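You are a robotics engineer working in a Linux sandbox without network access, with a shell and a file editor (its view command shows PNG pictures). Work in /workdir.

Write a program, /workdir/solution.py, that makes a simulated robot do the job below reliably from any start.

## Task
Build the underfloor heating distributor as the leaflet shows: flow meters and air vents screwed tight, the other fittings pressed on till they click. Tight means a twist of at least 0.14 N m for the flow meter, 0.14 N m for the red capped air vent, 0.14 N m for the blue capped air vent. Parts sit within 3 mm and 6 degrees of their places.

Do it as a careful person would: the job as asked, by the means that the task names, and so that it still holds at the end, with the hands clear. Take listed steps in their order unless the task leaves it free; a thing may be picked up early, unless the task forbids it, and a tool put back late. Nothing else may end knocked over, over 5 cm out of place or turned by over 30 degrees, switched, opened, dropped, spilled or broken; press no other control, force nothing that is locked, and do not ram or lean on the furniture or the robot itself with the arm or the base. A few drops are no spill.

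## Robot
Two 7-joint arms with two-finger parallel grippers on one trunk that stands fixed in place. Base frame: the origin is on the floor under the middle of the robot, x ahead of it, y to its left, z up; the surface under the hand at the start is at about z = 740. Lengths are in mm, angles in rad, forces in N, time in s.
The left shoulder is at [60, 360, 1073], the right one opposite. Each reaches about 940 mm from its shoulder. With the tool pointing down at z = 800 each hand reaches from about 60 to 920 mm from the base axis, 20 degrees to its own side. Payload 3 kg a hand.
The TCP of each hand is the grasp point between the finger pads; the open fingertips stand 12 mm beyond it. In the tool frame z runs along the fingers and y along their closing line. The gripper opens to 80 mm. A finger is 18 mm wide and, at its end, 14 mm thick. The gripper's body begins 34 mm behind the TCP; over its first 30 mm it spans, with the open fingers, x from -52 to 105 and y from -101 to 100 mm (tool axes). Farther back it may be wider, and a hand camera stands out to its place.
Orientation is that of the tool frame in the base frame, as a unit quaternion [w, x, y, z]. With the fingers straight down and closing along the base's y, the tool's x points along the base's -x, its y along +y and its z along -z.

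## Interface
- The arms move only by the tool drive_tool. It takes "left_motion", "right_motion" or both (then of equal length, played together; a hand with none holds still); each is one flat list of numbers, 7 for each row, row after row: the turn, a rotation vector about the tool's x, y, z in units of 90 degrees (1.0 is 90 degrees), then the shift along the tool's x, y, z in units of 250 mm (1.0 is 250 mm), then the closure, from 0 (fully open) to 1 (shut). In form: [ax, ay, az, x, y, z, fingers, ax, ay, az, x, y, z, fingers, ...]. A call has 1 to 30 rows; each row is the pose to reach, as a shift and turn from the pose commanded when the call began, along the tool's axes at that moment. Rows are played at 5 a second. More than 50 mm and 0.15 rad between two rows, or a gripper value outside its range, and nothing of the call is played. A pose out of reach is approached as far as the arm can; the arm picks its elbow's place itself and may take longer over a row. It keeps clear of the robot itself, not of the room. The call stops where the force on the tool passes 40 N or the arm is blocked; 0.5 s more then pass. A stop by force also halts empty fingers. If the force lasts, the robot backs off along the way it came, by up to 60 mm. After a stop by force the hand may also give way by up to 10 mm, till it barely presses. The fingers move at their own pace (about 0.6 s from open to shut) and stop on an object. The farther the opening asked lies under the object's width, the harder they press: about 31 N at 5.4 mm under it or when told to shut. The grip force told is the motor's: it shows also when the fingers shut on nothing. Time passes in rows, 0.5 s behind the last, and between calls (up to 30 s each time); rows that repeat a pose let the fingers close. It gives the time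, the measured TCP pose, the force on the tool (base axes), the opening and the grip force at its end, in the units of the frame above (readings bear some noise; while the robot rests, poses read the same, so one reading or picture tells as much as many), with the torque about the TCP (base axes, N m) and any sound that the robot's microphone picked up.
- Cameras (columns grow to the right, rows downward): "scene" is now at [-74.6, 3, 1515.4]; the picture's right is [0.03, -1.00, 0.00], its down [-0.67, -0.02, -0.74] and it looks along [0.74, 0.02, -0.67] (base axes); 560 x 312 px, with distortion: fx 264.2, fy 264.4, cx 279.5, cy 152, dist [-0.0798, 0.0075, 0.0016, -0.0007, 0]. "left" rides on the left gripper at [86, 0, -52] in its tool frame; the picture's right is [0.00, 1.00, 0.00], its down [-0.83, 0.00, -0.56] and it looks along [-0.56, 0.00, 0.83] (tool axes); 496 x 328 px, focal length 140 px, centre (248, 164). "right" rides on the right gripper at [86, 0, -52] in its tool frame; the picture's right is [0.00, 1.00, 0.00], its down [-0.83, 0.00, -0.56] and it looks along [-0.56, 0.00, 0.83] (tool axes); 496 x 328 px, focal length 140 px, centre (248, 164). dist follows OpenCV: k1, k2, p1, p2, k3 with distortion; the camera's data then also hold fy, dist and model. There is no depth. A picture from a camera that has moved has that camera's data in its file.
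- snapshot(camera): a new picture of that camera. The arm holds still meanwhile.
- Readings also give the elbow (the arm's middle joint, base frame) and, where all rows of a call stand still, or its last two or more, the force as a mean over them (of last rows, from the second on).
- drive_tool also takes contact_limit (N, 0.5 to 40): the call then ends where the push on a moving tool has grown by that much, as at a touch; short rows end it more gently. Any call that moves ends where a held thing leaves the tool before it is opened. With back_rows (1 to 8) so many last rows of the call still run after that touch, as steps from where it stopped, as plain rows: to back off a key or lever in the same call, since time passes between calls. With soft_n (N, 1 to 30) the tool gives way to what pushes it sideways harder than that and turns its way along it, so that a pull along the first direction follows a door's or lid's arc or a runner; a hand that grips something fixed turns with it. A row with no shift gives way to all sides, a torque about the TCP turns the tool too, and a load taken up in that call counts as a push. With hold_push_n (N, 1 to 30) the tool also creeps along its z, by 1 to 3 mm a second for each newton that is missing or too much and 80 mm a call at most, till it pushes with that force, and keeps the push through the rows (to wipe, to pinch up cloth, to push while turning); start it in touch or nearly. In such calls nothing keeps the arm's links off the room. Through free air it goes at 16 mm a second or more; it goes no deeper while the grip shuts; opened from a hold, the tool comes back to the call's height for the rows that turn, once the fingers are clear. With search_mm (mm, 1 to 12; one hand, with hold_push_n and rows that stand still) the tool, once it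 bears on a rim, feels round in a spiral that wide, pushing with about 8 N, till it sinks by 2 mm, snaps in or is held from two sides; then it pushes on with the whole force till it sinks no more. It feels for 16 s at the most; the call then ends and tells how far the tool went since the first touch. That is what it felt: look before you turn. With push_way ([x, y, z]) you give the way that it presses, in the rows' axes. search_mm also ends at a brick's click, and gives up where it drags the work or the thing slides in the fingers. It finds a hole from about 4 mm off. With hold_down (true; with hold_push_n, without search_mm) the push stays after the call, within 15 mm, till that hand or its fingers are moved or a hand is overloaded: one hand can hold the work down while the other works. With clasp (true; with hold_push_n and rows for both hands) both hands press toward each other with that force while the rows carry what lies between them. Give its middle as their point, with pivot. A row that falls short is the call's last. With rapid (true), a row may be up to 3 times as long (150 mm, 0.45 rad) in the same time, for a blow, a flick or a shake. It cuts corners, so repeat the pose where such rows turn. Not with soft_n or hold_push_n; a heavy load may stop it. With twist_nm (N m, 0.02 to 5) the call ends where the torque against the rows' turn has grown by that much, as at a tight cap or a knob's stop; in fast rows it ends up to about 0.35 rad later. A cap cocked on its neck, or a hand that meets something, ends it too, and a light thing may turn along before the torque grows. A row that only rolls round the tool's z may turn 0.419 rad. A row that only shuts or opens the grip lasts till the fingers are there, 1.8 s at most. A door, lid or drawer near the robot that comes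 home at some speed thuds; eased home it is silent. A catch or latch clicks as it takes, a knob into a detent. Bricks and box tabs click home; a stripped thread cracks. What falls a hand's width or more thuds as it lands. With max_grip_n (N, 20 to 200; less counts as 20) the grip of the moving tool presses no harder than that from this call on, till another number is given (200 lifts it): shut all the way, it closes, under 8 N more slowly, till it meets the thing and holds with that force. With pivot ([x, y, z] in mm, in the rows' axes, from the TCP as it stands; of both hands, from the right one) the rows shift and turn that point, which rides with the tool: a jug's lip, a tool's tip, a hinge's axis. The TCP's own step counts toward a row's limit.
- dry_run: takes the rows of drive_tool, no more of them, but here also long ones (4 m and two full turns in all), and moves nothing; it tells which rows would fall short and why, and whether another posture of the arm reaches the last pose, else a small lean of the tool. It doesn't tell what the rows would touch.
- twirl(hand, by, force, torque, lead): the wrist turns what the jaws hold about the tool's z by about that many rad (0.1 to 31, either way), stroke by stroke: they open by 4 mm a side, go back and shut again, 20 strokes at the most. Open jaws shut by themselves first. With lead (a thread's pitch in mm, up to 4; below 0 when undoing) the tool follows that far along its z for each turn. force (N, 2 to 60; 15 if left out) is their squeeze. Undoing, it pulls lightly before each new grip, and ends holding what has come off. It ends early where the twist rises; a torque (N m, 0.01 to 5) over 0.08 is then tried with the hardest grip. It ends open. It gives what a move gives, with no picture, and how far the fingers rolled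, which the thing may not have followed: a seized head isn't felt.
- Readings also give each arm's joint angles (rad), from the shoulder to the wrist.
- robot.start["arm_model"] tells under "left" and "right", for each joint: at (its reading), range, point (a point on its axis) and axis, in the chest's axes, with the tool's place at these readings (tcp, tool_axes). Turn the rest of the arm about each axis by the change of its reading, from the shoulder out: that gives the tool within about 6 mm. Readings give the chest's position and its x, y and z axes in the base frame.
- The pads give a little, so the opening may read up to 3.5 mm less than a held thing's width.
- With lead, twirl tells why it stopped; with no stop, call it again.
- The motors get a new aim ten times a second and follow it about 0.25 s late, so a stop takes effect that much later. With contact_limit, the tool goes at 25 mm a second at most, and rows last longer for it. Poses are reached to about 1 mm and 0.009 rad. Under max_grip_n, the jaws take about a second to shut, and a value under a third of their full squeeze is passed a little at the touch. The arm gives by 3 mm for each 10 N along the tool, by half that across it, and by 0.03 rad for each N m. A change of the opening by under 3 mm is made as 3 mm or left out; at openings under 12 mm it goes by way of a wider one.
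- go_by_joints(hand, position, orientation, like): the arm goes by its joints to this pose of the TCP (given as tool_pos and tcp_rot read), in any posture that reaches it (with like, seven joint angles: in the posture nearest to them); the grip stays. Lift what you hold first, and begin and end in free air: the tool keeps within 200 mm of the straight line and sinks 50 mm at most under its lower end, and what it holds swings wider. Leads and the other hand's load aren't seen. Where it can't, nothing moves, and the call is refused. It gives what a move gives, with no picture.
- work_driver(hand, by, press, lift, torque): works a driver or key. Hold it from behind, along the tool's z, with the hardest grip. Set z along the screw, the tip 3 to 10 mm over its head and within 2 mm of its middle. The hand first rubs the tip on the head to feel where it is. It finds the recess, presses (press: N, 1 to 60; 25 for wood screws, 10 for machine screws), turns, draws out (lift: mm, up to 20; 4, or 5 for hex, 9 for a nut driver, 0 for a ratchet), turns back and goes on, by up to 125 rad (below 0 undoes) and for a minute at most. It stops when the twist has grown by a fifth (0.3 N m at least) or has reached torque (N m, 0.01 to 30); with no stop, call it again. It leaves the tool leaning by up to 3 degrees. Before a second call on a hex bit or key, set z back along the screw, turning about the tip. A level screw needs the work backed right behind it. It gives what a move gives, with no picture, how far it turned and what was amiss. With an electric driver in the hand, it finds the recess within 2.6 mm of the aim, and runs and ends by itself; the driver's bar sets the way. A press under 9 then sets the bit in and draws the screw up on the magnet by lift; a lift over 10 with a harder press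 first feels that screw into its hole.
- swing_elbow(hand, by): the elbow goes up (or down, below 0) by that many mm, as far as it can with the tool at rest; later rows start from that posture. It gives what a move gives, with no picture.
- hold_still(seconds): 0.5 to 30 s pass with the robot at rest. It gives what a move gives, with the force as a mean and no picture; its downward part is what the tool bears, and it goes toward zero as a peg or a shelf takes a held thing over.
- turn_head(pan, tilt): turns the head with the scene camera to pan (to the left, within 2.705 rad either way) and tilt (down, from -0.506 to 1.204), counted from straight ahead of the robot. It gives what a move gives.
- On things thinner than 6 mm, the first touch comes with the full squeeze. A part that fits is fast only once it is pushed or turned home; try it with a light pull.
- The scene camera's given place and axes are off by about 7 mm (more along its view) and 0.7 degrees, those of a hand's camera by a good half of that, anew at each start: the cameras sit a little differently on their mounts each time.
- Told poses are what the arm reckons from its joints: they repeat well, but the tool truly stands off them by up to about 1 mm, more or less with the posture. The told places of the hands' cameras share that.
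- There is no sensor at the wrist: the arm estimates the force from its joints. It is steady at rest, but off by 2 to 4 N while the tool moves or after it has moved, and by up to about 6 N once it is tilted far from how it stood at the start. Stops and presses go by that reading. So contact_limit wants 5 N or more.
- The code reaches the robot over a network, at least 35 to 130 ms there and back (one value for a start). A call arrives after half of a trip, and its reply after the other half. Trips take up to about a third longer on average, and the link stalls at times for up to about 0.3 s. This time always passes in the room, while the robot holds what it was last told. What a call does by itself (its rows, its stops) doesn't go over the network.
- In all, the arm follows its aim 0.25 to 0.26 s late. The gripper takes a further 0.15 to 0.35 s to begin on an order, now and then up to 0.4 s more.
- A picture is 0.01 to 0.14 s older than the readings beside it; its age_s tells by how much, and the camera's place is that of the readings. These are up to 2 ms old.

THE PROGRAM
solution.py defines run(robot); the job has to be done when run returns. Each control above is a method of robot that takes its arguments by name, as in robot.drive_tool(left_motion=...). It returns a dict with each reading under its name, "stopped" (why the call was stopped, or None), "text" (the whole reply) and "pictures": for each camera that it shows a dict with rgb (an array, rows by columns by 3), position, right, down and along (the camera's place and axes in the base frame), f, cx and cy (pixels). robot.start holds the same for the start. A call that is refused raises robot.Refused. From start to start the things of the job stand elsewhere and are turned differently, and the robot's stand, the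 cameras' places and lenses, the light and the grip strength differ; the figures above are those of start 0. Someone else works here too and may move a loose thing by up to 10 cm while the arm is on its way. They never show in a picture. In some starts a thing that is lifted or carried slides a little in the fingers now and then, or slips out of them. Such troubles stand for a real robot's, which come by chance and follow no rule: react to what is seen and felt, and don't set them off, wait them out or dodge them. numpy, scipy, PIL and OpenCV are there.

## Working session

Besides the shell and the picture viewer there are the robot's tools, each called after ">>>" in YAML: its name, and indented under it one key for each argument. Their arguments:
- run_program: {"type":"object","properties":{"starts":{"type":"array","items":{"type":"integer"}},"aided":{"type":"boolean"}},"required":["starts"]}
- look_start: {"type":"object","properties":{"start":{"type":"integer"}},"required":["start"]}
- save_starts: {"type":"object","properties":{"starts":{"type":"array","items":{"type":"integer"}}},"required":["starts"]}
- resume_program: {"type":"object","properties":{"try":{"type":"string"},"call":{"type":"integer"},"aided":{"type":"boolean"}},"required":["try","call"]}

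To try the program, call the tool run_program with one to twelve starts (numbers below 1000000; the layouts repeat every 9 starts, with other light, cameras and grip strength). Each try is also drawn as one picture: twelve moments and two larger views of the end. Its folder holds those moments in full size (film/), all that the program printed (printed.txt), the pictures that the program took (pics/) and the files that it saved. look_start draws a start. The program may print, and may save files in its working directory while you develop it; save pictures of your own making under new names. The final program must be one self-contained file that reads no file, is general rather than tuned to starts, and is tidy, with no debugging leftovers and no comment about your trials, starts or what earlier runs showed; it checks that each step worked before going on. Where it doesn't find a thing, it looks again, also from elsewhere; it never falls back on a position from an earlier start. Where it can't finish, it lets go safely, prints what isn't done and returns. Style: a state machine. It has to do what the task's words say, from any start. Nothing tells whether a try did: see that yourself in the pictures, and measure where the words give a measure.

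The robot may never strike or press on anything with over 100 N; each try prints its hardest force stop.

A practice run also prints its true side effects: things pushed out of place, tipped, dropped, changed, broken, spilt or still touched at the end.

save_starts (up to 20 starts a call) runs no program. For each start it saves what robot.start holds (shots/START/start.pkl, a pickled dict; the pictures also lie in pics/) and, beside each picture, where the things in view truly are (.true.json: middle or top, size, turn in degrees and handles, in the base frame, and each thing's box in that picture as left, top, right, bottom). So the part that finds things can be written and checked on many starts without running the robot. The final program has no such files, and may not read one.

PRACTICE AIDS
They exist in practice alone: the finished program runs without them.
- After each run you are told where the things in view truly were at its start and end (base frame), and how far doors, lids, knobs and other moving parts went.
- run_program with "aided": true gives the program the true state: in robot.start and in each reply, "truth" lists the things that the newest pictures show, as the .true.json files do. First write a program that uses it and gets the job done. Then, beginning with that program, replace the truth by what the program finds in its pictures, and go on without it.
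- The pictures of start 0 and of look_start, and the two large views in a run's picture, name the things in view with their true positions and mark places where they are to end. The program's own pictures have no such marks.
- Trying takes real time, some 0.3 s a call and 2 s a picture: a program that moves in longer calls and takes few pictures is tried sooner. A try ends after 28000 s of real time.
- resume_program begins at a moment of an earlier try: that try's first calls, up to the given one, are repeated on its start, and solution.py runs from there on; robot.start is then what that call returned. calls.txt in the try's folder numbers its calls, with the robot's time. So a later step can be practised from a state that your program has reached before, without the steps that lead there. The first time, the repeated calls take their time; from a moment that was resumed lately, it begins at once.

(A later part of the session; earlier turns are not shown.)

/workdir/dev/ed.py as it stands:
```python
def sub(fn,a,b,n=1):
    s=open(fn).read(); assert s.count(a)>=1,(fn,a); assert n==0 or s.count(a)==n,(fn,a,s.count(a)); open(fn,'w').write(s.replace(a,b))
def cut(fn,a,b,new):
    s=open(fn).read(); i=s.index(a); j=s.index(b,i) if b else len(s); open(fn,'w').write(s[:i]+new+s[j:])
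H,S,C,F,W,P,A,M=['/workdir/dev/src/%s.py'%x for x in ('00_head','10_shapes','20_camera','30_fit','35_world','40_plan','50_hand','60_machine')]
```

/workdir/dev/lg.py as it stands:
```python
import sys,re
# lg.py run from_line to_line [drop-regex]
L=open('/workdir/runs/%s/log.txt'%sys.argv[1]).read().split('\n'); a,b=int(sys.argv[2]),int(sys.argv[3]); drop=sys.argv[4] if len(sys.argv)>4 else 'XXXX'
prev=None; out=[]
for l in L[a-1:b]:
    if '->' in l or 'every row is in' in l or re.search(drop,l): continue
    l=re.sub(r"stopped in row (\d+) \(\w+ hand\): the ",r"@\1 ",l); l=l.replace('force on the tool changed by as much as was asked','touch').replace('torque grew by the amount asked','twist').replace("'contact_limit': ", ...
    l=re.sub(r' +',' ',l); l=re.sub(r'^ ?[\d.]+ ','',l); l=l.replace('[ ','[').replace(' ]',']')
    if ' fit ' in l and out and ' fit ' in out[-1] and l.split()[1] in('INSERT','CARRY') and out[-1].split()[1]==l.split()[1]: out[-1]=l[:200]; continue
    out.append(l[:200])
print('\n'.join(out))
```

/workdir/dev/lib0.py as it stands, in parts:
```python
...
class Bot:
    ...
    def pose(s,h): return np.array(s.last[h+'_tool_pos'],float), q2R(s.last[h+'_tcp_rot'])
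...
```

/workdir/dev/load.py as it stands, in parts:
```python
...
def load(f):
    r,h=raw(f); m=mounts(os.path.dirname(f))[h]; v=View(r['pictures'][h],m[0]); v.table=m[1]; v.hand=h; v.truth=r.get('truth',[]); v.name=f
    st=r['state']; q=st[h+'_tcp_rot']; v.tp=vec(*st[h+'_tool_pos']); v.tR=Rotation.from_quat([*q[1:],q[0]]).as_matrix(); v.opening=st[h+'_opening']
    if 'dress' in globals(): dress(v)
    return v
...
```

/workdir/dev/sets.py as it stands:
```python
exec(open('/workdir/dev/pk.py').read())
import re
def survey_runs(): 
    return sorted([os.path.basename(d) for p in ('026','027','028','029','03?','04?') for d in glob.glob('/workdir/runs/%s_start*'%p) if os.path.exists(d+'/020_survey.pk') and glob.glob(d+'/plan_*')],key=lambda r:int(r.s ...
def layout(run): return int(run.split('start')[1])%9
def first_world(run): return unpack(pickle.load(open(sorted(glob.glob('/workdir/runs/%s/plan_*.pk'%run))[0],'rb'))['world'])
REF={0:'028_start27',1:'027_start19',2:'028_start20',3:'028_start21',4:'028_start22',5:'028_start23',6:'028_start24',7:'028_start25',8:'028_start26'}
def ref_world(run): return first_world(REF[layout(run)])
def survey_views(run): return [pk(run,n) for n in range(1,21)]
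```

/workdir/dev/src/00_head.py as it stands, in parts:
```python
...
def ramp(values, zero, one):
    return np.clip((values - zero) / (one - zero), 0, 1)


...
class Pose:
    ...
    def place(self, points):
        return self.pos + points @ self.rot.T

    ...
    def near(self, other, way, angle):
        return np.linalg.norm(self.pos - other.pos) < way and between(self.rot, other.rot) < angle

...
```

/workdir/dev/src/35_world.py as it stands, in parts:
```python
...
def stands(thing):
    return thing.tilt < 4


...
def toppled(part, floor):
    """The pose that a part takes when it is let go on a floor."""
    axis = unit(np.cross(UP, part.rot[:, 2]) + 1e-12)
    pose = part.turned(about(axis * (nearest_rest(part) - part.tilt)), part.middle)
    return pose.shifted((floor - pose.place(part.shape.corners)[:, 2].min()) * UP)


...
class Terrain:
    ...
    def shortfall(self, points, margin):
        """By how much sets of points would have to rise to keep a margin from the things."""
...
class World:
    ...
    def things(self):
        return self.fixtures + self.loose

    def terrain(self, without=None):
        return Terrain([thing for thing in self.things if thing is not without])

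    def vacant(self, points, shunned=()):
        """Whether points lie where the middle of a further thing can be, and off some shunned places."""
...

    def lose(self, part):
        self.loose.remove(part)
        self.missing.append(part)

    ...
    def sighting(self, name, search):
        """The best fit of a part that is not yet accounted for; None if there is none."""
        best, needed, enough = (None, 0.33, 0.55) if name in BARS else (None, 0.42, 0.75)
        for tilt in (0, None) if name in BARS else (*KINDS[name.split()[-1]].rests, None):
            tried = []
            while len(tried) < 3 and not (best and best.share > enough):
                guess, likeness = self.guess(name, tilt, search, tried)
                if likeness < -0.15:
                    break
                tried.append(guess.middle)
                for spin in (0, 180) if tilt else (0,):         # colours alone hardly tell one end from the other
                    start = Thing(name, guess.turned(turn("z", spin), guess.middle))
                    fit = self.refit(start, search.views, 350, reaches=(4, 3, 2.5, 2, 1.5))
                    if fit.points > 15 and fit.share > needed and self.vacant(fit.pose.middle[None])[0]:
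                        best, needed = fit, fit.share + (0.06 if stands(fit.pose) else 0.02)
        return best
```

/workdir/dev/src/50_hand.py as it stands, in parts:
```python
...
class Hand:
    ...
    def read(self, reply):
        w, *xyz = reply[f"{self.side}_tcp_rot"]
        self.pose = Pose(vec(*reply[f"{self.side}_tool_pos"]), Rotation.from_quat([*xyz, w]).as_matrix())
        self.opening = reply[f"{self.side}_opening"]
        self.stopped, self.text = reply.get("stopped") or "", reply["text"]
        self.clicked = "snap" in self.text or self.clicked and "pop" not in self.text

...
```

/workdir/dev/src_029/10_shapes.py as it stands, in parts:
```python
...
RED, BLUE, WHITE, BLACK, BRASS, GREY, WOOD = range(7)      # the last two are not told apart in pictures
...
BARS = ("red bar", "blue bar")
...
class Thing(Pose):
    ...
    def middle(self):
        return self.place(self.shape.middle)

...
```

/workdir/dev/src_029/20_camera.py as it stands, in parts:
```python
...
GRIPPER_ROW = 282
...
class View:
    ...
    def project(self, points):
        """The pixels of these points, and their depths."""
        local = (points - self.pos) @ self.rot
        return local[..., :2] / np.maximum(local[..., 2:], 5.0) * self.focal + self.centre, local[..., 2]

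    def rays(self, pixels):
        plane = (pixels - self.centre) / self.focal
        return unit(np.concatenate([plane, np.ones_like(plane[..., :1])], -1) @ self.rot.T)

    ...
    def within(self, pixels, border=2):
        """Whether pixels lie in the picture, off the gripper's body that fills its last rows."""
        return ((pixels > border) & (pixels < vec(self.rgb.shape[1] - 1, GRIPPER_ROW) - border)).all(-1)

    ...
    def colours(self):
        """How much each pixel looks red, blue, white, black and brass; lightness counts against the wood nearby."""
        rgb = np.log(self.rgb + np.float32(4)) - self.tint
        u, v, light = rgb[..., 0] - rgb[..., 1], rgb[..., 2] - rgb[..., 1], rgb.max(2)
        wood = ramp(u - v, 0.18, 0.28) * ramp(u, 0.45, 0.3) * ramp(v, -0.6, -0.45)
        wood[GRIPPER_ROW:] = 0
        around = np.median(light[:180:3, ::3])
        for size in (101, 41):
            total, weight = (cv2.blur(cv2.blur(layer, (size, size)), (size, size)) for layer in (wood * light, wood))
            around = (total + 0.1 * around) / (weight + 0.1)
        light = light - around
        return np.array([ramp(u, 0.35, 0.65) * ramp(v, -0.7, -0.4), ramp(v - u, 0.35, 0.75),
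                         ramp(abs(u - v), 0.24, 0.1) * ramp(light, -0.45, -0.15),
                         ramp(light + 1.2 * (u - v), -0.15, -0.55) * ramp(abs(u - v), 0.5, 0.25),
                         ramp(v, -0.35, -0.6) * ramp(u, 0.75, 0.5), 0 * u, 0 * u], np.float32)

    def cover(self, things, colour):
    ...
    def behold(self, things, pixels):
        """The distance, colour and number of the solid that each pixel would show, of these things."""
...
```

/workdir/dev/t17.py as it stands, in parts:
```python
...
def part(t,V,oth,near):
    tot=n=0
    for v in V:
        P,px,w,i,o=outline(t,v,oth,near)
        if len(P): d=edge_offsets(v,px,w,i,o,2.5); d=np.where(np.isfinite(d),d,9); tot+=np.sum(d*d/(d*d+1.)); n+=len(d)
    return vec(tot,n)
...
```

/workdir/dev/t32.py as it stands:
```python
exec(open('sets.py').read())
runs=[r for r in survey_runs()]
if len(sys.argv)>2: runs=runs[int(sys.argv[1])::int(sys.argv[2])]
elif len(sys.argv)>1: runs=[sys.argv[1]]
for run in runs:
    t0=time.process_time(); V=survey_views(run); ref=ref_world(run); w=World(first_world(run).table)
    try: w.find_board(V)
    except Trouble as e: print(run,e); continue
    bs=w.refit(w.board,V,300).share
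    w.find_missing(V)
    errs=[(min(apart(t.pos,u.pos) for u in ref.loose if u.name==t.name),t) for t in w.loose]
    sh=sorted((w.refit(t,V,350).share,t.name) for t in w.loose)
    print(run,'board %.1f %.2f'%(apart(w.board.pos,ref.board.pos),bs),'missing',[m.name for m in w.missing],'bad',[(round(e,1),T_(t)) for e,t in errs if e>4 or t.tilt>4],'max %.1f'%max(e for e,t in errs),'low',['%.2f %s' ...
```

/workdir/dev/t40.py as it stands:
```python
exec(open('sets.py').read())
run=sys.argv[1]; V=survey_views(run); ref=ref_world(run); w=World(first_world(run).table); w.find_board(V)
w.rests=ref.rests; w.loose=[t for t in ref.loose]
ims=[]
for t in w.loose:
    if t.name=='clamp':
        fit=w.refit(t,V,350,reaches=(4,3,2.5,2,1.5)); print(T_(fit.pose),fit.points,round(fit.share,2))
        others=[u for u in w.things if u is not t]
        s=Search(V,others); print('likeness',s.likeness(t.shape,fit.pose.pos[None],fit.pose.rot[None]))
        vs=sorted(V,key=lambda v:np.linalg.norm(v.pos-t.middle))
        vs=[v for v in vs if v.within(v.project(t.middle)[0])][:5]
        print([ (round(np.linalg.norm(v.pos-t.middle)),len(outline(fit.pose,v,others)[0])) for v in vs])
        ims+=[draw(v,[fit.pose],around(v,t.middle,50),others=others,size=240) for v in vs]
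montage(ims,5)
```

View /workdir/v/a.png

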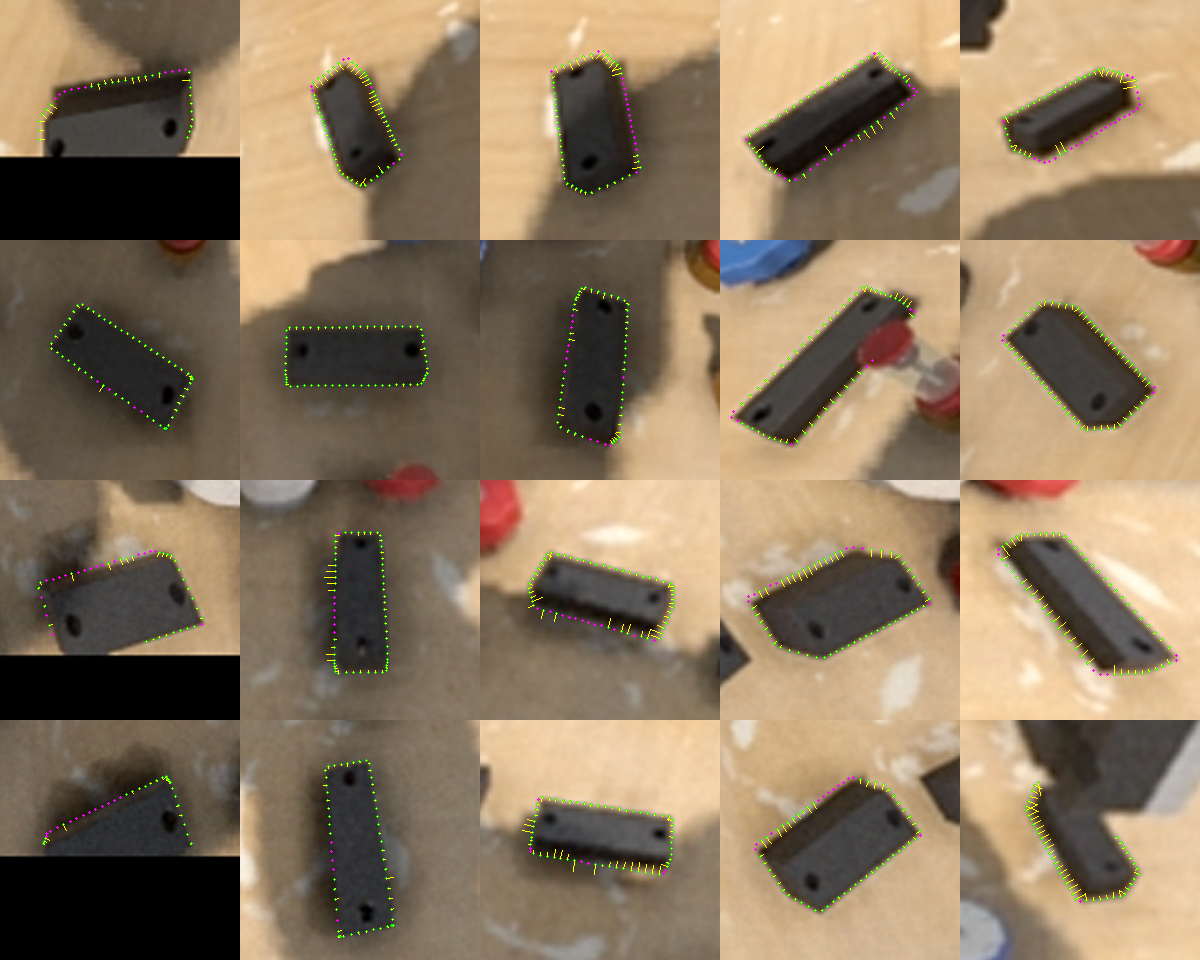

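```bash
cd /workdir/dev; cat t25.py | head -60; cat > t41.py <<'E'
exec(open('sets.py').read())
# pixel statistics of clamp sides, clamp tops and the table close by
def feats(v):
    rgb = np.log(v.rgb + np.float32(4)) - v.tint
    u, vv, light = rgb[..., 0] - rgb[..., 1], rgb[..., 2] - rgb[..., 1], rgb.max(2)
    wood = ramp(u - vv, 0.18, 0.28) * ramp(u, 0.45, 0.3) * ramp(vv, -0.6, -0.45); wood[GRIPPER_ROW:] = 0
    around = np.median(light[:180:3, ::3])
    for size in (101, 41):
        total, weight = (cv2.blur(cv2.blur(layer, (size, size)), (size, size)) for layer in (wood * light, wood))
        around = (total + 0.1 * around) / (weight + 0.1)
    return u,vv,light-around
rows=[]
for run in survey_runs():
    if not run.startswith(('028','030','031_start32')): continue
    V=survey_views(run); w=first_world(run); ref=ref_world(run); w.loose=ref.loose
    out={k:[] for k in ('side','top','table')}
    for v in V:
        U,Vv,Li=feats(v)
        for t in w.loose:
            if t.name!='clamp' or np.linalg.norm(v.pos-t.middle)>330: continue
            c,d=v.project(t.middle)
            if d<30 or not v.within(c,10): continue
            px=np.dstack(np.meshgrid(np.arange(-45,45),np.arange(-45,45))).reshape(-1,2)+np.int32(c); px=px[v.within(px)]
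            dist,col,sol=v.behold([t]+[u for u in w.things if u is not t]+v.fingers,px.astype(float))
            P=v.pos+v.rays(px.astype(float))*np.where(np.isfinite(dist),dist,0)[:,None]
            lab=np.zeros(v.rgb.shape[:2],np.uint8)
            lab[px[:,1],px[:,0]]=np.where(sol==0,np.where(P[:,2]>t.pos[2]+13.9,2,1),np.where(sol<0,3,0))
            for k,n in enumerate(('side','top','table'),1):
                m=cv2.erode(np.uint8(lab==k),np.ones((3,3)))>0
                if k==3: m&=cv2.dilate(np.uint8((lab==1)|(lab==2)),np.ones((13,13)))>0
                out[n].append(np.c_[U[m]-Vv[m],Li[m],v.colours[BLACK][m]])
    s=run
    for n in out:
        a=np.vstack(out[n]); s+=' | %s hue %s light %s blk %.2f'%(n,np.percentile(a[:,0],[10,50,90]),np.percentile(a[:,1],[1 if n=='table' else 10,50,90]),a[:,2].mean())
        rows.append((run,n,a))
    print(s,flush=True)
pickle.dump(rows,open('clamp_px.pk','wb'))
E
python3 t41.py
```

```text
exec(open('pk.py').read())
def classes(v):
    c=v.colours; pal=np.float32([[0,0,255],[255,0,0],[255,255,255],[0,200,0],[0,220,255]])
    im=np.einsum('khw,kc->hwc',c[:5],pal).clip(0,255).astype(np.uint8)
    return np.hstack([v.rgb[::-1,::-1,::-1],im[::-1,::-1]])[30:]
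if __name__=='__main__':
    montage([cv2.resize(classes(pk(a.split(':')[0],int(a.split(':')[1]))),None,fx=.8,fy=.8,interpolation=cv2.INTER_AREA) for a in sys.argv[1:]],2)
028_start20 | side hue [0.02 0.15 0.33] light [-1.73 -1.33 -1.01] blk 0.87 | top hue [-0.11 -0.05  0.02] light [-1.1  -0.87 -0.61] blk 0.99 | table hue [0.3  0.38 0.47] light [-0.81 -0.07  0.06] blk 0.00
028_start21 | side hue [-0.    0.14  0.46] light [-1.57 -1.19 -0.98] blk 0.81 | top hue [-0.12 -0.08  0.03] light [-1.13 -0.88 -0.58] blk 0.98 | table hue [0.28 0.37 0.48] light [-0.8  -0.08  0.08] blk 0.00
028_start22 | side hue [0.04 0.32 0.57] light [-1.69 -1.33 -1.05] blk 0.55 | top hue [-0.11 -0.02  0.06] light [-1.19 -0.85 -0.51] blk 0.94 | table hue [0.27 0.4  0.52] light [-1.01  0.04  0.21] blk 0.01
028_start23 | side hue [0.09 0.24 0.52] light [-1.8  -1.35 -1.04] blk 0.75 | top hue [-0.12 -0.06  0.03] light [-1.17 -0.91 -0.68] blk 0.99 | table hue [0.28 0.39 0.48] light [-0.67 -0.02  0.12] blk 0.01
028_start24 | side hue [0.06 0.24 0.47] light [-1.82 -1.4  -1.04] blk 0.76 | top hue [-0.1  -0.05  0.04] light [-1.09 -0.87 -0.59] blk 0.99 | table hue [0.32 0.39 0.47] light [-0.82 -0.04  0.08] blk 0.00
028_start25 | side hue [0.05 0.22 0.48] light [-1.61 -1.25 -0.99] blk 0.77 | top hue [-0.1  -0.04  0.05] light [-1.08 -0.86 -0.6 ] blk 0.96 | table hue [0.28 0.37 0.47] light [-0.89 -0.09  0.08] blk 0.00
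028_start26 | side hue [0.04 0.24 0.48] light [-1.86 -1.4  -1.09] blk 0.78 | top hue [-0.1  -0.07 -0.01] light [-1.1  -0.82 -0.61] blk 0.99 | table hue [0.29 0.39 0.47] light [-0.93 -0.07  0.07] blk 0.01
028_start27 | side hue [0.03 0.23 0.47] light [-1.68 -1.2  -0.93] blk 0.78 | top hue [-0.1  -0.03  0.05] light [-1.06 -0.85 -0.63] blk 0.99 | table hue [0.31 0.41 0.48] light [-0.75 -0.05  0.08] blk 0.00
028_start28 | side hue [0.01 0.28 0.61] light [-1.59 -1.22 -0.79] blk 0.60 | top hue [-0.13 -0.05  0.06] light [-1.23 -0.84 -0.54] blk 0.93 | table hue [0.27 0.4  0.53] light [-1.02 -0.06  0.33] blk 0.00
030_start29 | side hue [0.13 0.43 0.93] light [-1.73 -1.38 -0.85] blk 0.38 | top hue [-0.11 -0.01  0.08] light [-1.33 -0.92 -0.41] blk 0.88 | table hue [0.28 0.39 0.48] light [-1.29  0.04  0.27] blk 0.02
030_start30 | side hue [0.02 0.14 0.38] light [-1.44 -1.11 -0.9 ] blk 0.87 | top hue [-0.09 -0.06  0.04] light [-1.09 -0.9  -0.65] blk 0.97 | table hue [0.29 0.37 0.45] light [-0.94 -0.07  0.07] blk 0.00
030_start31 | side hue [0.03 0.24 0.44] light [-1.6  -1.21 -0.84] blk 0.75 | top hue [-0.11 -0.05  0.1 ] light [-1.07 -0.81 -0.58] blk 0.96 | table hue [0.29 0.38 0.49] light [-0.88 -0.04  0.08] blk 0.00
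030_start32 | side hue [0.21 0.42 0.77] light [-1.83 -1.27 -0.74] blk 0.36 | top hue [-0.13 -0.02  0.14] light [-1.34 -0.96 -0.59] blk 0.95 | table hue [0.25 0.38 0.5 ] light [-0.97  0.1   0.31] blk 0.03
031_start32 | side hue [0.2  0.42 0.78] light [-1.86 -1.28 -0.74] blk 0.38 | top hue [-0.13 -0.02  0.13] light [-1.32 -0.96 -0.58] blk 0.95 | table hue [0.25 0.38 0.5 ] light [-0.95  0.1   0.31] blk 0.03
030_start33 | side hue [0.07 0.22 0.38] light [-1.81 -1.42 -1.1 ] blk 0.85 | top hue [-0.09 -0.06  0.04] light [-1.09 -0.87 -0.59] blk 0.98 | table hue [0.32 0.4  0.47] light [-0.86 -0.04  0.09] blk 0.00
030_start34 | side hue [0.04 0.16 0.36] light [-1.56 -1.25 -0.98] blk 0.88 | top hue [-0.1  -0.06  0.02] light [-1.07 -0.85 -0.61] blk 0.97 | table hue [0.28 0.36 0.45] light [-0.97 -0.1   0.07] blk 0.01
030_start35 | side hue [0.03 0.28 0.53] light [-1.8  -1.34 -0.93] blk 0.67 | top hue [-0.11 -0.07  0.01] light [-1.09 -0.87 -0.61] blk 0.99 | table hue [0.27 0.39 0.47] light [-0.68 -0.06  0.07] blk 0.00
030_start36 | side hue [0.02 0.19 0.43] light [-1.63 -1.25 -0.97] blk 0.83 | top hue [-0.1  -0.04  0.08] light [-1.11 -0.83 -0.6 ] blk 0.97 | table hue [0.3  0.41 0.49] light [-0.78 -0.06  0.08] blk 0.00
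030_start37 | side hue [0.03 0.25 0.5 ] light [-1.62 -1.17 -0.72] blk 0.67 | top hue [-0.1  -0.04  0.09] light [-1.06 -0.8  -0.54] blk 0.95 | table hue [0.28 0.4  0.5 ] light [-0.96 -0.04  0.09] blk 0.01
```

```bash
cd /workdir/dev; cat > t42.py <<'E'
import pickle,numpy as np
rows=pickle.load(open('clamp_px.pk','rb'))
np.set_printoptions(linewidth=220,suppress=True)
A=np.vstack([a for r,n,a in rows if n!='table']); B=np.vstack([a for r,n,a in rows if n=='table'])
hb=np.r_[-1,0,.1,.2,.25,.3,.35,.4,.5,.6,.7,.85,1,1.3,3]; lb=np.r_[-4,-1.6,-1.4,-1.2,-1.1,-1,-.9,-.8,-.7,-.6,-.5,-.3,1]
a=np.histogram2d(A[:,1],A[:,0],[lb,hb])[0]; b=np.histogram2d(B[:,1],B[:,0],[lb,hb])[0]
print(hb); 
for i in range(len(lb)-1): print('%5.1f'%lb[i+1],' '.join('%3d%%/%-5d'%(100*x/(x+y+1e-9),(x+y)/10) for x,y in zip(a[i],b[i])))
E
python3 t42.py
```

```text
[-1.    0.    0.1   0.2   0.25  0.3   0.35  0.4   0.5   0.6   0.7   0.85  1.    1.3   3.  ]
 -1.6  99%/471    99%/222    99%/203    99%/102    99%/92     99%/80     99%/75     99%/119    99%/83     99%/55     98%/45     97%/24     99%/27     98%/18   
 -1.4  99%/146    99%/154    99%/158    99%/94     99%/95     99%/85     99%/58     98%/90     95%/61     94%/34     92%/20     84%/11     70%/12     89%/7    
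 -1.2  99%/389    99%/350    99%/261    99%/155    99%/155    98%/118    96%/91     92%/121    90%/63     84%/23     70%/15     73%/11     56%/10     63%/3    
 -1.1  99%/525    99%/389    99%/165    99%/82     98%/72     95%/57     89%/45     81%/61     68%/29     47%/12     57%/7      62%/4      68%/2      99%/1    
 -1.0  99%/1539   99%/596    99%/186    98%/71     94%/50     87%/46     71%/30     45%/53     26%/34     20%/14     38%/9      59%/3      57%/1      49%/0    
 -0.9  99%/3084   99%/711    97%/163    96%/54     86%/39     75%/32     52%/32     22%/81     11%/61     16%/22     28%/12     59%/2      84%/1      99%/0    
 -0.8  99%/3122   99%/532    94%/124    87%/43     81%/36     53%/34     31%/44     16%/132    10%/102    10%/30     27%/11     63%/1      66%/0       0%/0    
 -0.7  99%/2507   98%/365    90%/80     76%/41     69%/40     38%/47     22%/70      9%/195     7%/145     6%/32     24%/6      59%/0      77%/0      99%/0    
 -0.6  99%/2028   97%/195    80%/56     63%/29     44%/44     18%/70      7%/107     3%/292     3%/174     4%/29     13%/4      49%/0       0%/0       0%/0    
 -0.5  99%/959    97%/122    57%/35     35%/35     26%/53      8%/104     2%/189     1%/433     1%/185     4%/18     27%/2      99%/0      99%/0       0%/0    
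 -0.3  99%/463    90%/262    25%/90     12%/140     4%/320     1%/623     0%/803     0%/1512    0%/321     1%/13     28%/0      99%/0       0%/0       0%/0    
  1.0  74%/174    21%/623     1%/667     1%/673     0%/2402    0%/5906    0%/7500    0%/11470   0%/1237    0%/15      0%/0       0%/0       0%/0       0%/0    
```

```bash
cd /workdir/dev; python3 - <<'E'
from ed import *
sub(C,"""        light = light - around
        return np.array([ramp(u, 0.35, 0.65) * ramp(v, -0.7, -0.4), ramp(v - u, 0.35, 0.75),
                         ramp(abs(u - v), 0.24, 0.1) * ramp(light, -0.45, -0.15),
                         ramp(light + 1.2 * (u - v), -0.15, -0.55) * ramp(abs(u - v), 0.5, 0.25),
                         ramp(v, -0.35, -0.6) * ramp(u, 0.75, 0.5), 0 * u, 0 * u], np.float32)
""","""        light, warmth = light - around, u - v
        return np.array([ramp(u, 0.35, 0.65) * ramp(v, -0.7, -0.4), ramp(warmth, -0.35, -0.75),
                         ramp(abs(warmth), 0.24, 0.1) * ramp(light, -0.45, -0.15),
                         ramp(light + 1.2 * np.minimum(warmth, 0.6), -0.15, -0.55)
                         * np.interp(warmth, (-0.5, -0.25, 0.7, 1.0), (0, 1, 1, 0)),
                         ramp(v, -0.35, -0.6) * ramp(u, 0.75, 0.5), 0 * u, 0 * u], np.float32)
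""")
sub(W,"""                    if fit.points > 15 and fit.share > needed and self.vacant(fit.pose.middle[None])[0]:
""","""                    if fit.points > 15 and fit.share > needed and self.can_lie(fit.pose):
""")
sub(W,"""    def lose(self, part):
""","""    def can_lie(self, part):
        \"\"\"Whether a further part is in a vacant place, at rest on the table or propped by other things.\"\"\"
        propped = self.terrain().shortfall(part.place(part.shape.frame), 3) > 0
        return self.vacant(part.middle[None])[0] and (propped or part.near(toppled(part, self.table), 4, 6))

    def lose(self, part):
""")
E
python3 t40.py 031_start32; (python3 t32.py 0 2 > o0.txt 2>&1 &) ; timeout 570 python3 t32.py 1 2 > o1.txt 2>&1; cat o0.txt o1.txt
```

```text
clamp [565.7 419.  740. ] tilt 0.0 yaw -150.4 347 0.76
likeness [0.47]
[(265, 37), (268, 62), (275, 62), (291, 62), (318, 62)]
clamp [741.4 324.6 740. ] tilt 0.0 yaw -19.2 486 0.87
likeness [0.56]
[(208, 62), (220, 62), (234, 62), (302, 56), (302, 62)]
clamp [ 782.5 -398.7  740. ] tilt 0.0 yaw 1.4 294 0.69
likeness [0.47]
[(229, 46), (241, 62), (268, 62), (356, 62), (368, 62)]
clamp [ 700.8 -395.1  740. ] tilt 0.0 yaw 9.1 441 0.8
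likeness [0.51]
[(214, 35), (215, 62), (251, 62), (303, 62), (335, 44)]
026_start0 board 0.8 0.80 missing ['blue bar', 'red bar'] bad [] max 2.2 low ['0.80 flow meter', '0.82 flow meter'] 40s
026_start1 board 1.8 0.79 missing ['red bar'] bad [(4.2, 'blue bar [ 934.1 -290.5  760.5] tilt 1.8 yaw -0.6')] max 4.2 low ['0.46 blue bar', '0.73 flow meter'] 63s
026_start2 board 1.8 0.74 missing ['blue bar', 'red bar'] bad [] max 2.7 low ['0.70 blue thermometer', '0.74 flow meter'] 59s
026_start3 board 0.6 0.76 missing ['blue bar', 'red bar'] bad [] max 1.6 low ['0.76 flow meter', '0.77 flow meter'] 37s
026_start4 board 0.8 0.82 missing ['blue bar', 'red bar'] bad [] max 1.3 low ['0.84 blue thermometer', '0.84 flow meter'] 41s
027_start11 board 1.7 0.78 missing ['blue bar', 'red bar'] bad [] max 2.5 low ['0.77 blue thermometer', '0.81 flow meter'] 40s
027_start13 board 1.7 0.72 missing ['blue bar', 'red bar'] bad [] max 2.4 low ['0.66 blue thermometer', '0.72 flow meter'] 62s
027_start15 board 0.7 0.76 missing ['blue bar', 'red bar'] bad [] max 1.6 low ['0.75 flow meter', '0.77 flow meter'] 51s
027_start17 board 1.3 0.79 missing ['blue bar', 'red bar'] bad [] max 2.2 low ['0.75 flow meter', '0.77 flow meter'] 39s
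031_start18 board 0.6 0.79 missing ['blue bar', 'red bar'] bad [] max 2.5 low ['0.80 flow meter', '0.81 flow meter'] 40s
028_start20 board 0.0 0.82 missing ['blue bar', 'red bar'] bad [] max 0.2 low ['0.85 flow meter', '0.86 flow meter'] 40s
029_start0 board 0.8 0.82 missing ['blue bar', 'red bar'] bad [] max 2.2 low ['0.80 flow meter', '0.81 flow meter'] 37s
029_start1 board 2.1 0.80 missing ['blue bar', 'red bar'] bad [] max 2.7 low ['0.75 blue thermometer', '0.77 flow meter'] 36s
029_start2 board 1.9 0.75 missing ['blue bar', 'red bar'] bad [] max 2.6 low ['0.71 blue thermometer', '0.76 flow meter'] 50s
029_start3 board 0.6 0.75 missing ['blue bar', 'red bar'] bad [] max 1.1 low ['0.74 flow meter', '0.77 flow meter'] 50s
029_start4 board 0.8 0.82 missing ['blue bar'] bad [(4.7, 'red bar [934.9 236.2 760.6] tilt 3.5 yaw 1.8')] max 4.7 low ['0.51 red bar', '0.83 blue thermometer'] 41s
027_start12 board 2.6 0.79 missing ['blue bar', 'red bar'] bad [] max 3.4 low ['0.79 blue thermometer', '0.81 blue vent'] 41s
027_start14 board 0.6 0.83 missing ['blue bar', 'red bar'] bad [] max 3.3 low ['0.79 blue thermometer', '0.81 clamp'] 40s
027_start16 board 1.3 0.66 missing ['blue bar', 'red bar'] bad [] max 1.8 low ['0.64 blue thermometer', '0.77 blue vent'] 51s
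027_start18 board 0.8 0.80 missing ['blue bar', 'red bar'] bad [] max 2.5 low ['0.81 flow meter', '0.81 blue thermometer'] 41s
027_start19 board 0.0 0.75 missing ['blue bar', 'red bar'] bad [] max 0.1 low ['0.77 blue thermometer', '0.83 flow meter'] 40s
028_start21 board 0.0 0.80 missing ['blue bar', 'red bar'] bad [] max 0.2 low ['0.80 flow meter', '0.80 flow meter'] 46s
028_start23 board 0.0 0.74 missing ['blue bar', 'red bar'] bad [] max 0.1 low ['0.79 blue thermometer', '0.84 flow meter'] 40s
```

```bash
cd /workdir/dev; pkill -f t32.py; python3 - <<'E'
from ed import *
sub(W,"""        \"\"\"Whether a further part is in a vacant place, at rest on the table or propped by other things.\"\"\"
        propped = self.terrain().shortfall(part.place(part.shape.frame), 3) > 0
        return self.vacant(part.middle[None])[0] and (propped or part.near(toppled(part, self.table), 4, 6))
""","""        \"\"\"Whether a further part is in a vacant place, lying on the table or on its rest, or propped by things.\"\"\"
        lies = part.near(toppled(part, self.table), 4, 6) or part.name in BARS and stands(part)
        propped = self.terrain().shortfall(part.place(part.shape.frame), 3) > 0
        return self.vacant(part.middle[None])[0] and (lies or propped)
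""")
E
(python3 t32.py 0 2 > o0.txt 2>&1 &) ; (python3 t32.py 1 2 > o1.txt 2>&1 &); cd ..; grep -n "steps farther" runs/03*/log.txt | head; grep -rn "steps farther" --include=printed.txt . | head; ls
```

```text
./runs/030_start30/printed.txt:1:AIM: row 1 steps farther than a row can; nothing moved
./runs/031_start32/printed.txt:1:PICK: row 1 steps farther than a row can; nothing moved
__pycache__
dev
pics
runs
shots
solution.py
start0
v
```

```bash
cd /workdir/dev; grep -n "TROUBLE" ../runs/030_start30/log.txt ../runs/031_start32/log.txt; n=$(grep -n TROUBLE ../runs/030_start30/log.txt | head -1 | cut -d: -f1); python3 lg.py 030_start30 $((n-16)) $((n+12));  n=$(grep -n TROUBLE ../runs/031_start32/log.txt | head -1 | cut -d: -f1); python3 lg.py 031_start32 $((n-12)) $((n+8))
```

```text
../runs/030_start30/log.txt:323:  384.7 c185 AIM      TROUBLE
../runs/031_start32/log.txt:218:  311.5 c140 PICK     TROUBLE
c177 INSERT rise 1.9 off [1.8 0.3] tries 15
c178 PRESS drive r 17 {cl28} [806.1 -13.1 858.2] [-0.1 15.2 0.3] o 19.1 F [-0.6, -0.8, 1.1] Tz 0.09 ['heard: snap', '@14 touch']
c178 PRESS rise 0.5
c179 RELEASE drive r 2 [806. -12.9 857.6] [-0.3 14.9 0.1] o 26.1 F [-0.5, 0.6, -0.9] Tz 0.03 
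c180 RELEASE drive r 4 [806.4 -13. 884.2] [-0.3 14.9 0.1] o 26.1 F [-0.7, -0.1, -1.1] Tz 0.25 
c181 CHECK look 59 bar clamp [806.0, -13.0] z841.0 tilt 0 yaw 90.0
c181 CHECK fit clamp [805.3 -12.9 839.1] tilt 0.2 yaw -0.1 moved [0. 0. -0.5] n 55 share 0.95 1
c182 PLAN drive r 18 [449.1 -479.6 950.3] [-0.2 -0.3 -0.1] o 79.7 F [-0.3, -0.8, -1.1] Tz -0.07 
c183 PLAN MOVE left clamp [602.9 346.1 739.6] tilt 0.0 yaw 174.3 pick [604.6 346. 757.6][-5.7 -30. 0.] place [708.3 163.4 829.6][180. -30. 0.] slot score -1.2 joints [-0.054, -0.229, -0.253, 2.662, -0
c184 AIM drive l 30 [682.6 237.6 858.5] [159.5 -25.3 -9.2] o 60.1 F [-2.7, -1.7, -0.1] Tz 0.01 ['left hand out of reach, approached as far as the arm can: row 30 (row 30: joint 7 at its end (1 is at t
c185 AIM TROUBLE
c186 RECOVER drive l 4 [682.5 236.7 858.3] [159.6 -25.3 -9.2] o 60.1 F [-2.8, -1.5, -0.4] Tz 0.12 
c187 RECOVER look 60 bar clamp [603.0, 346.0] z740.0 tilt 0 yaw -96.0
c188 PLAN dry_run left hand would fall short: row 6, 7 (row 6: joint 7 at its end (1 is at the shoulder); short by 31.0 mm and 0.489 rad; another posture of the arm reaches the last pose)
c189 PLAN dry_run left hand would fall short: row 1, 2, 3, 4, 5 (row 1: joint 7 at its end (1 is at the shoulder); short by 72.0 mm and 0.471 rad; another posture of the arm reaches the last pose)
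c190 PLAN dry_run left hand would fall short: row 1, 2, 3, 4, 5 (row 1: joint 7 at its end (1 is at the shoulder); short by 72.0 mm and 0.471 rad; another posture of the arm reaches the last pose)
c191 PLAN dry_run left hand would fall short: row 6, 7 (row 6: joint 7 at its end (1 is at the shoulder); short by 34.0 mm and 0.541 rad; another posture of the arm reaches the last pose)
c192 PLAN dry_run left hand would fall short: row 5, 6, 7 (row 5: joint 7 at its end (1 is at the shoulder); short by 14.0 mm and 2.862 rad; another posture of the arm reaches the last pose)
c193 PLAN MOVE left clamp [602.9 346.1 739.6] tilt 0.0 yaw 174.3 pick [604.6 346. 757.6][-5.7 -30. 0.] place [544.7 346.4 757.6][30. -30. -0.] ASIDE score 8.7 joints [1.293, 0.951, -1.061, 2.046, 1.52
c137 FIND fit blue thermometer [638.9 -332.1 739.9] tilt 0.0 yaw -172.7 moved [0.5 0.1 0.] n 90 share 0.57 1
c137 FIND fit blue vent [701.8 -276.8 739.9] tilt 0.0 yaw 118.2 moved [0. -0.2 0.] n 137 share 0.83 2
c137 FIND fit clamp [701. -395.4 739.9] tilt 0.0 yaw 9.8 moved [0.3 -0.1 0.] n 94 share 0.79 2
c137 FIND fit clamp [782.6 -401.5 739.9] tilt 0.0 yaw 4.5 moved [0. 0.8 0.] n 41 share 0.66 1
c137 FIND fit clamp [807.2 -605.4 871.3] tilt 143.2 yaw -54.7 moved [2.2 -0.5 3.2] n 62 share 0.65 3
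c137 FIND fit clamp [814.4 -652.7 824.3] tilt 22.0 yaw 33.0 moved [-0.7 0.7 -2.8] n 61 share 0.23 2
c137 FIND fit clamp [864.9 -673.6 838.3] tilt 154.0 yaw -54.0 moved [0.4 0.7 0.] n 24 share 0.29 1
c138 PLAN MOVE right clamp [807.2 -605.4 871.3] tilt 143.2 yaw -54.7 pick [794.4 -590.4 870.9][-63.6 -44.6 110.9] place [570. -492.9 755.5][-60. 15. -0.] ASIDE score 12.6 joints [-0.585, 0.618, 1.04, 
c139 PICK drive r 30 [710.3 -421.8 884.6] [-69.4 26.2 59.5] o 79.9 F [2.8, 0.7, 0.8] Tz 0.17 ['right hand out of reach, approached as far as the arm can: row 25 (row 25: joint 2, 7 at its end (1 is at
c140 PICK TROUBLE
c141 RECOVER drive r 4 [710.3 -421.4 884.4] [-69.4 26.2 59.4] o 79.9 F [2.9, 0.6, 0.8] Tz 0.18 
c142 RECOVER look 63
c143 PLAN dry_run right hand would fall short: row 1, 2, 3, 4, 5, 6 (row 1: joint 2, 7 at its end (1 is at the shoulder); short by 91.0 mm and 0.733 rad; another posture of the arm reaches the last po
c144 PLAN dry_run right hand would fall short: row 1, 2, 3, 4, 5, 6 (row 1: joint 2, 7 at its end (1 is at the shoulder); short by 91.0 mm and 0.733 rad; another posture of the arm reaches the last po
c145 PLAN dry_run right hand would fall short: row 1, 2, 3, 4, 5 (row 1: joint 2, 7 at its end (1 is at the shoulder); short by 91.0 mm and 0.733 rad; another posture of the arm reaches the last pose)
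c146 PLAN dry_run right hand would fall short: row 1, 2, 3, 4, 5, 6, 7 (row 1: joint 2, 7 at its end (1 is at the shoulder); short by 91.0 mm and 0.733 rad; another posture of the arm reaches the last
```

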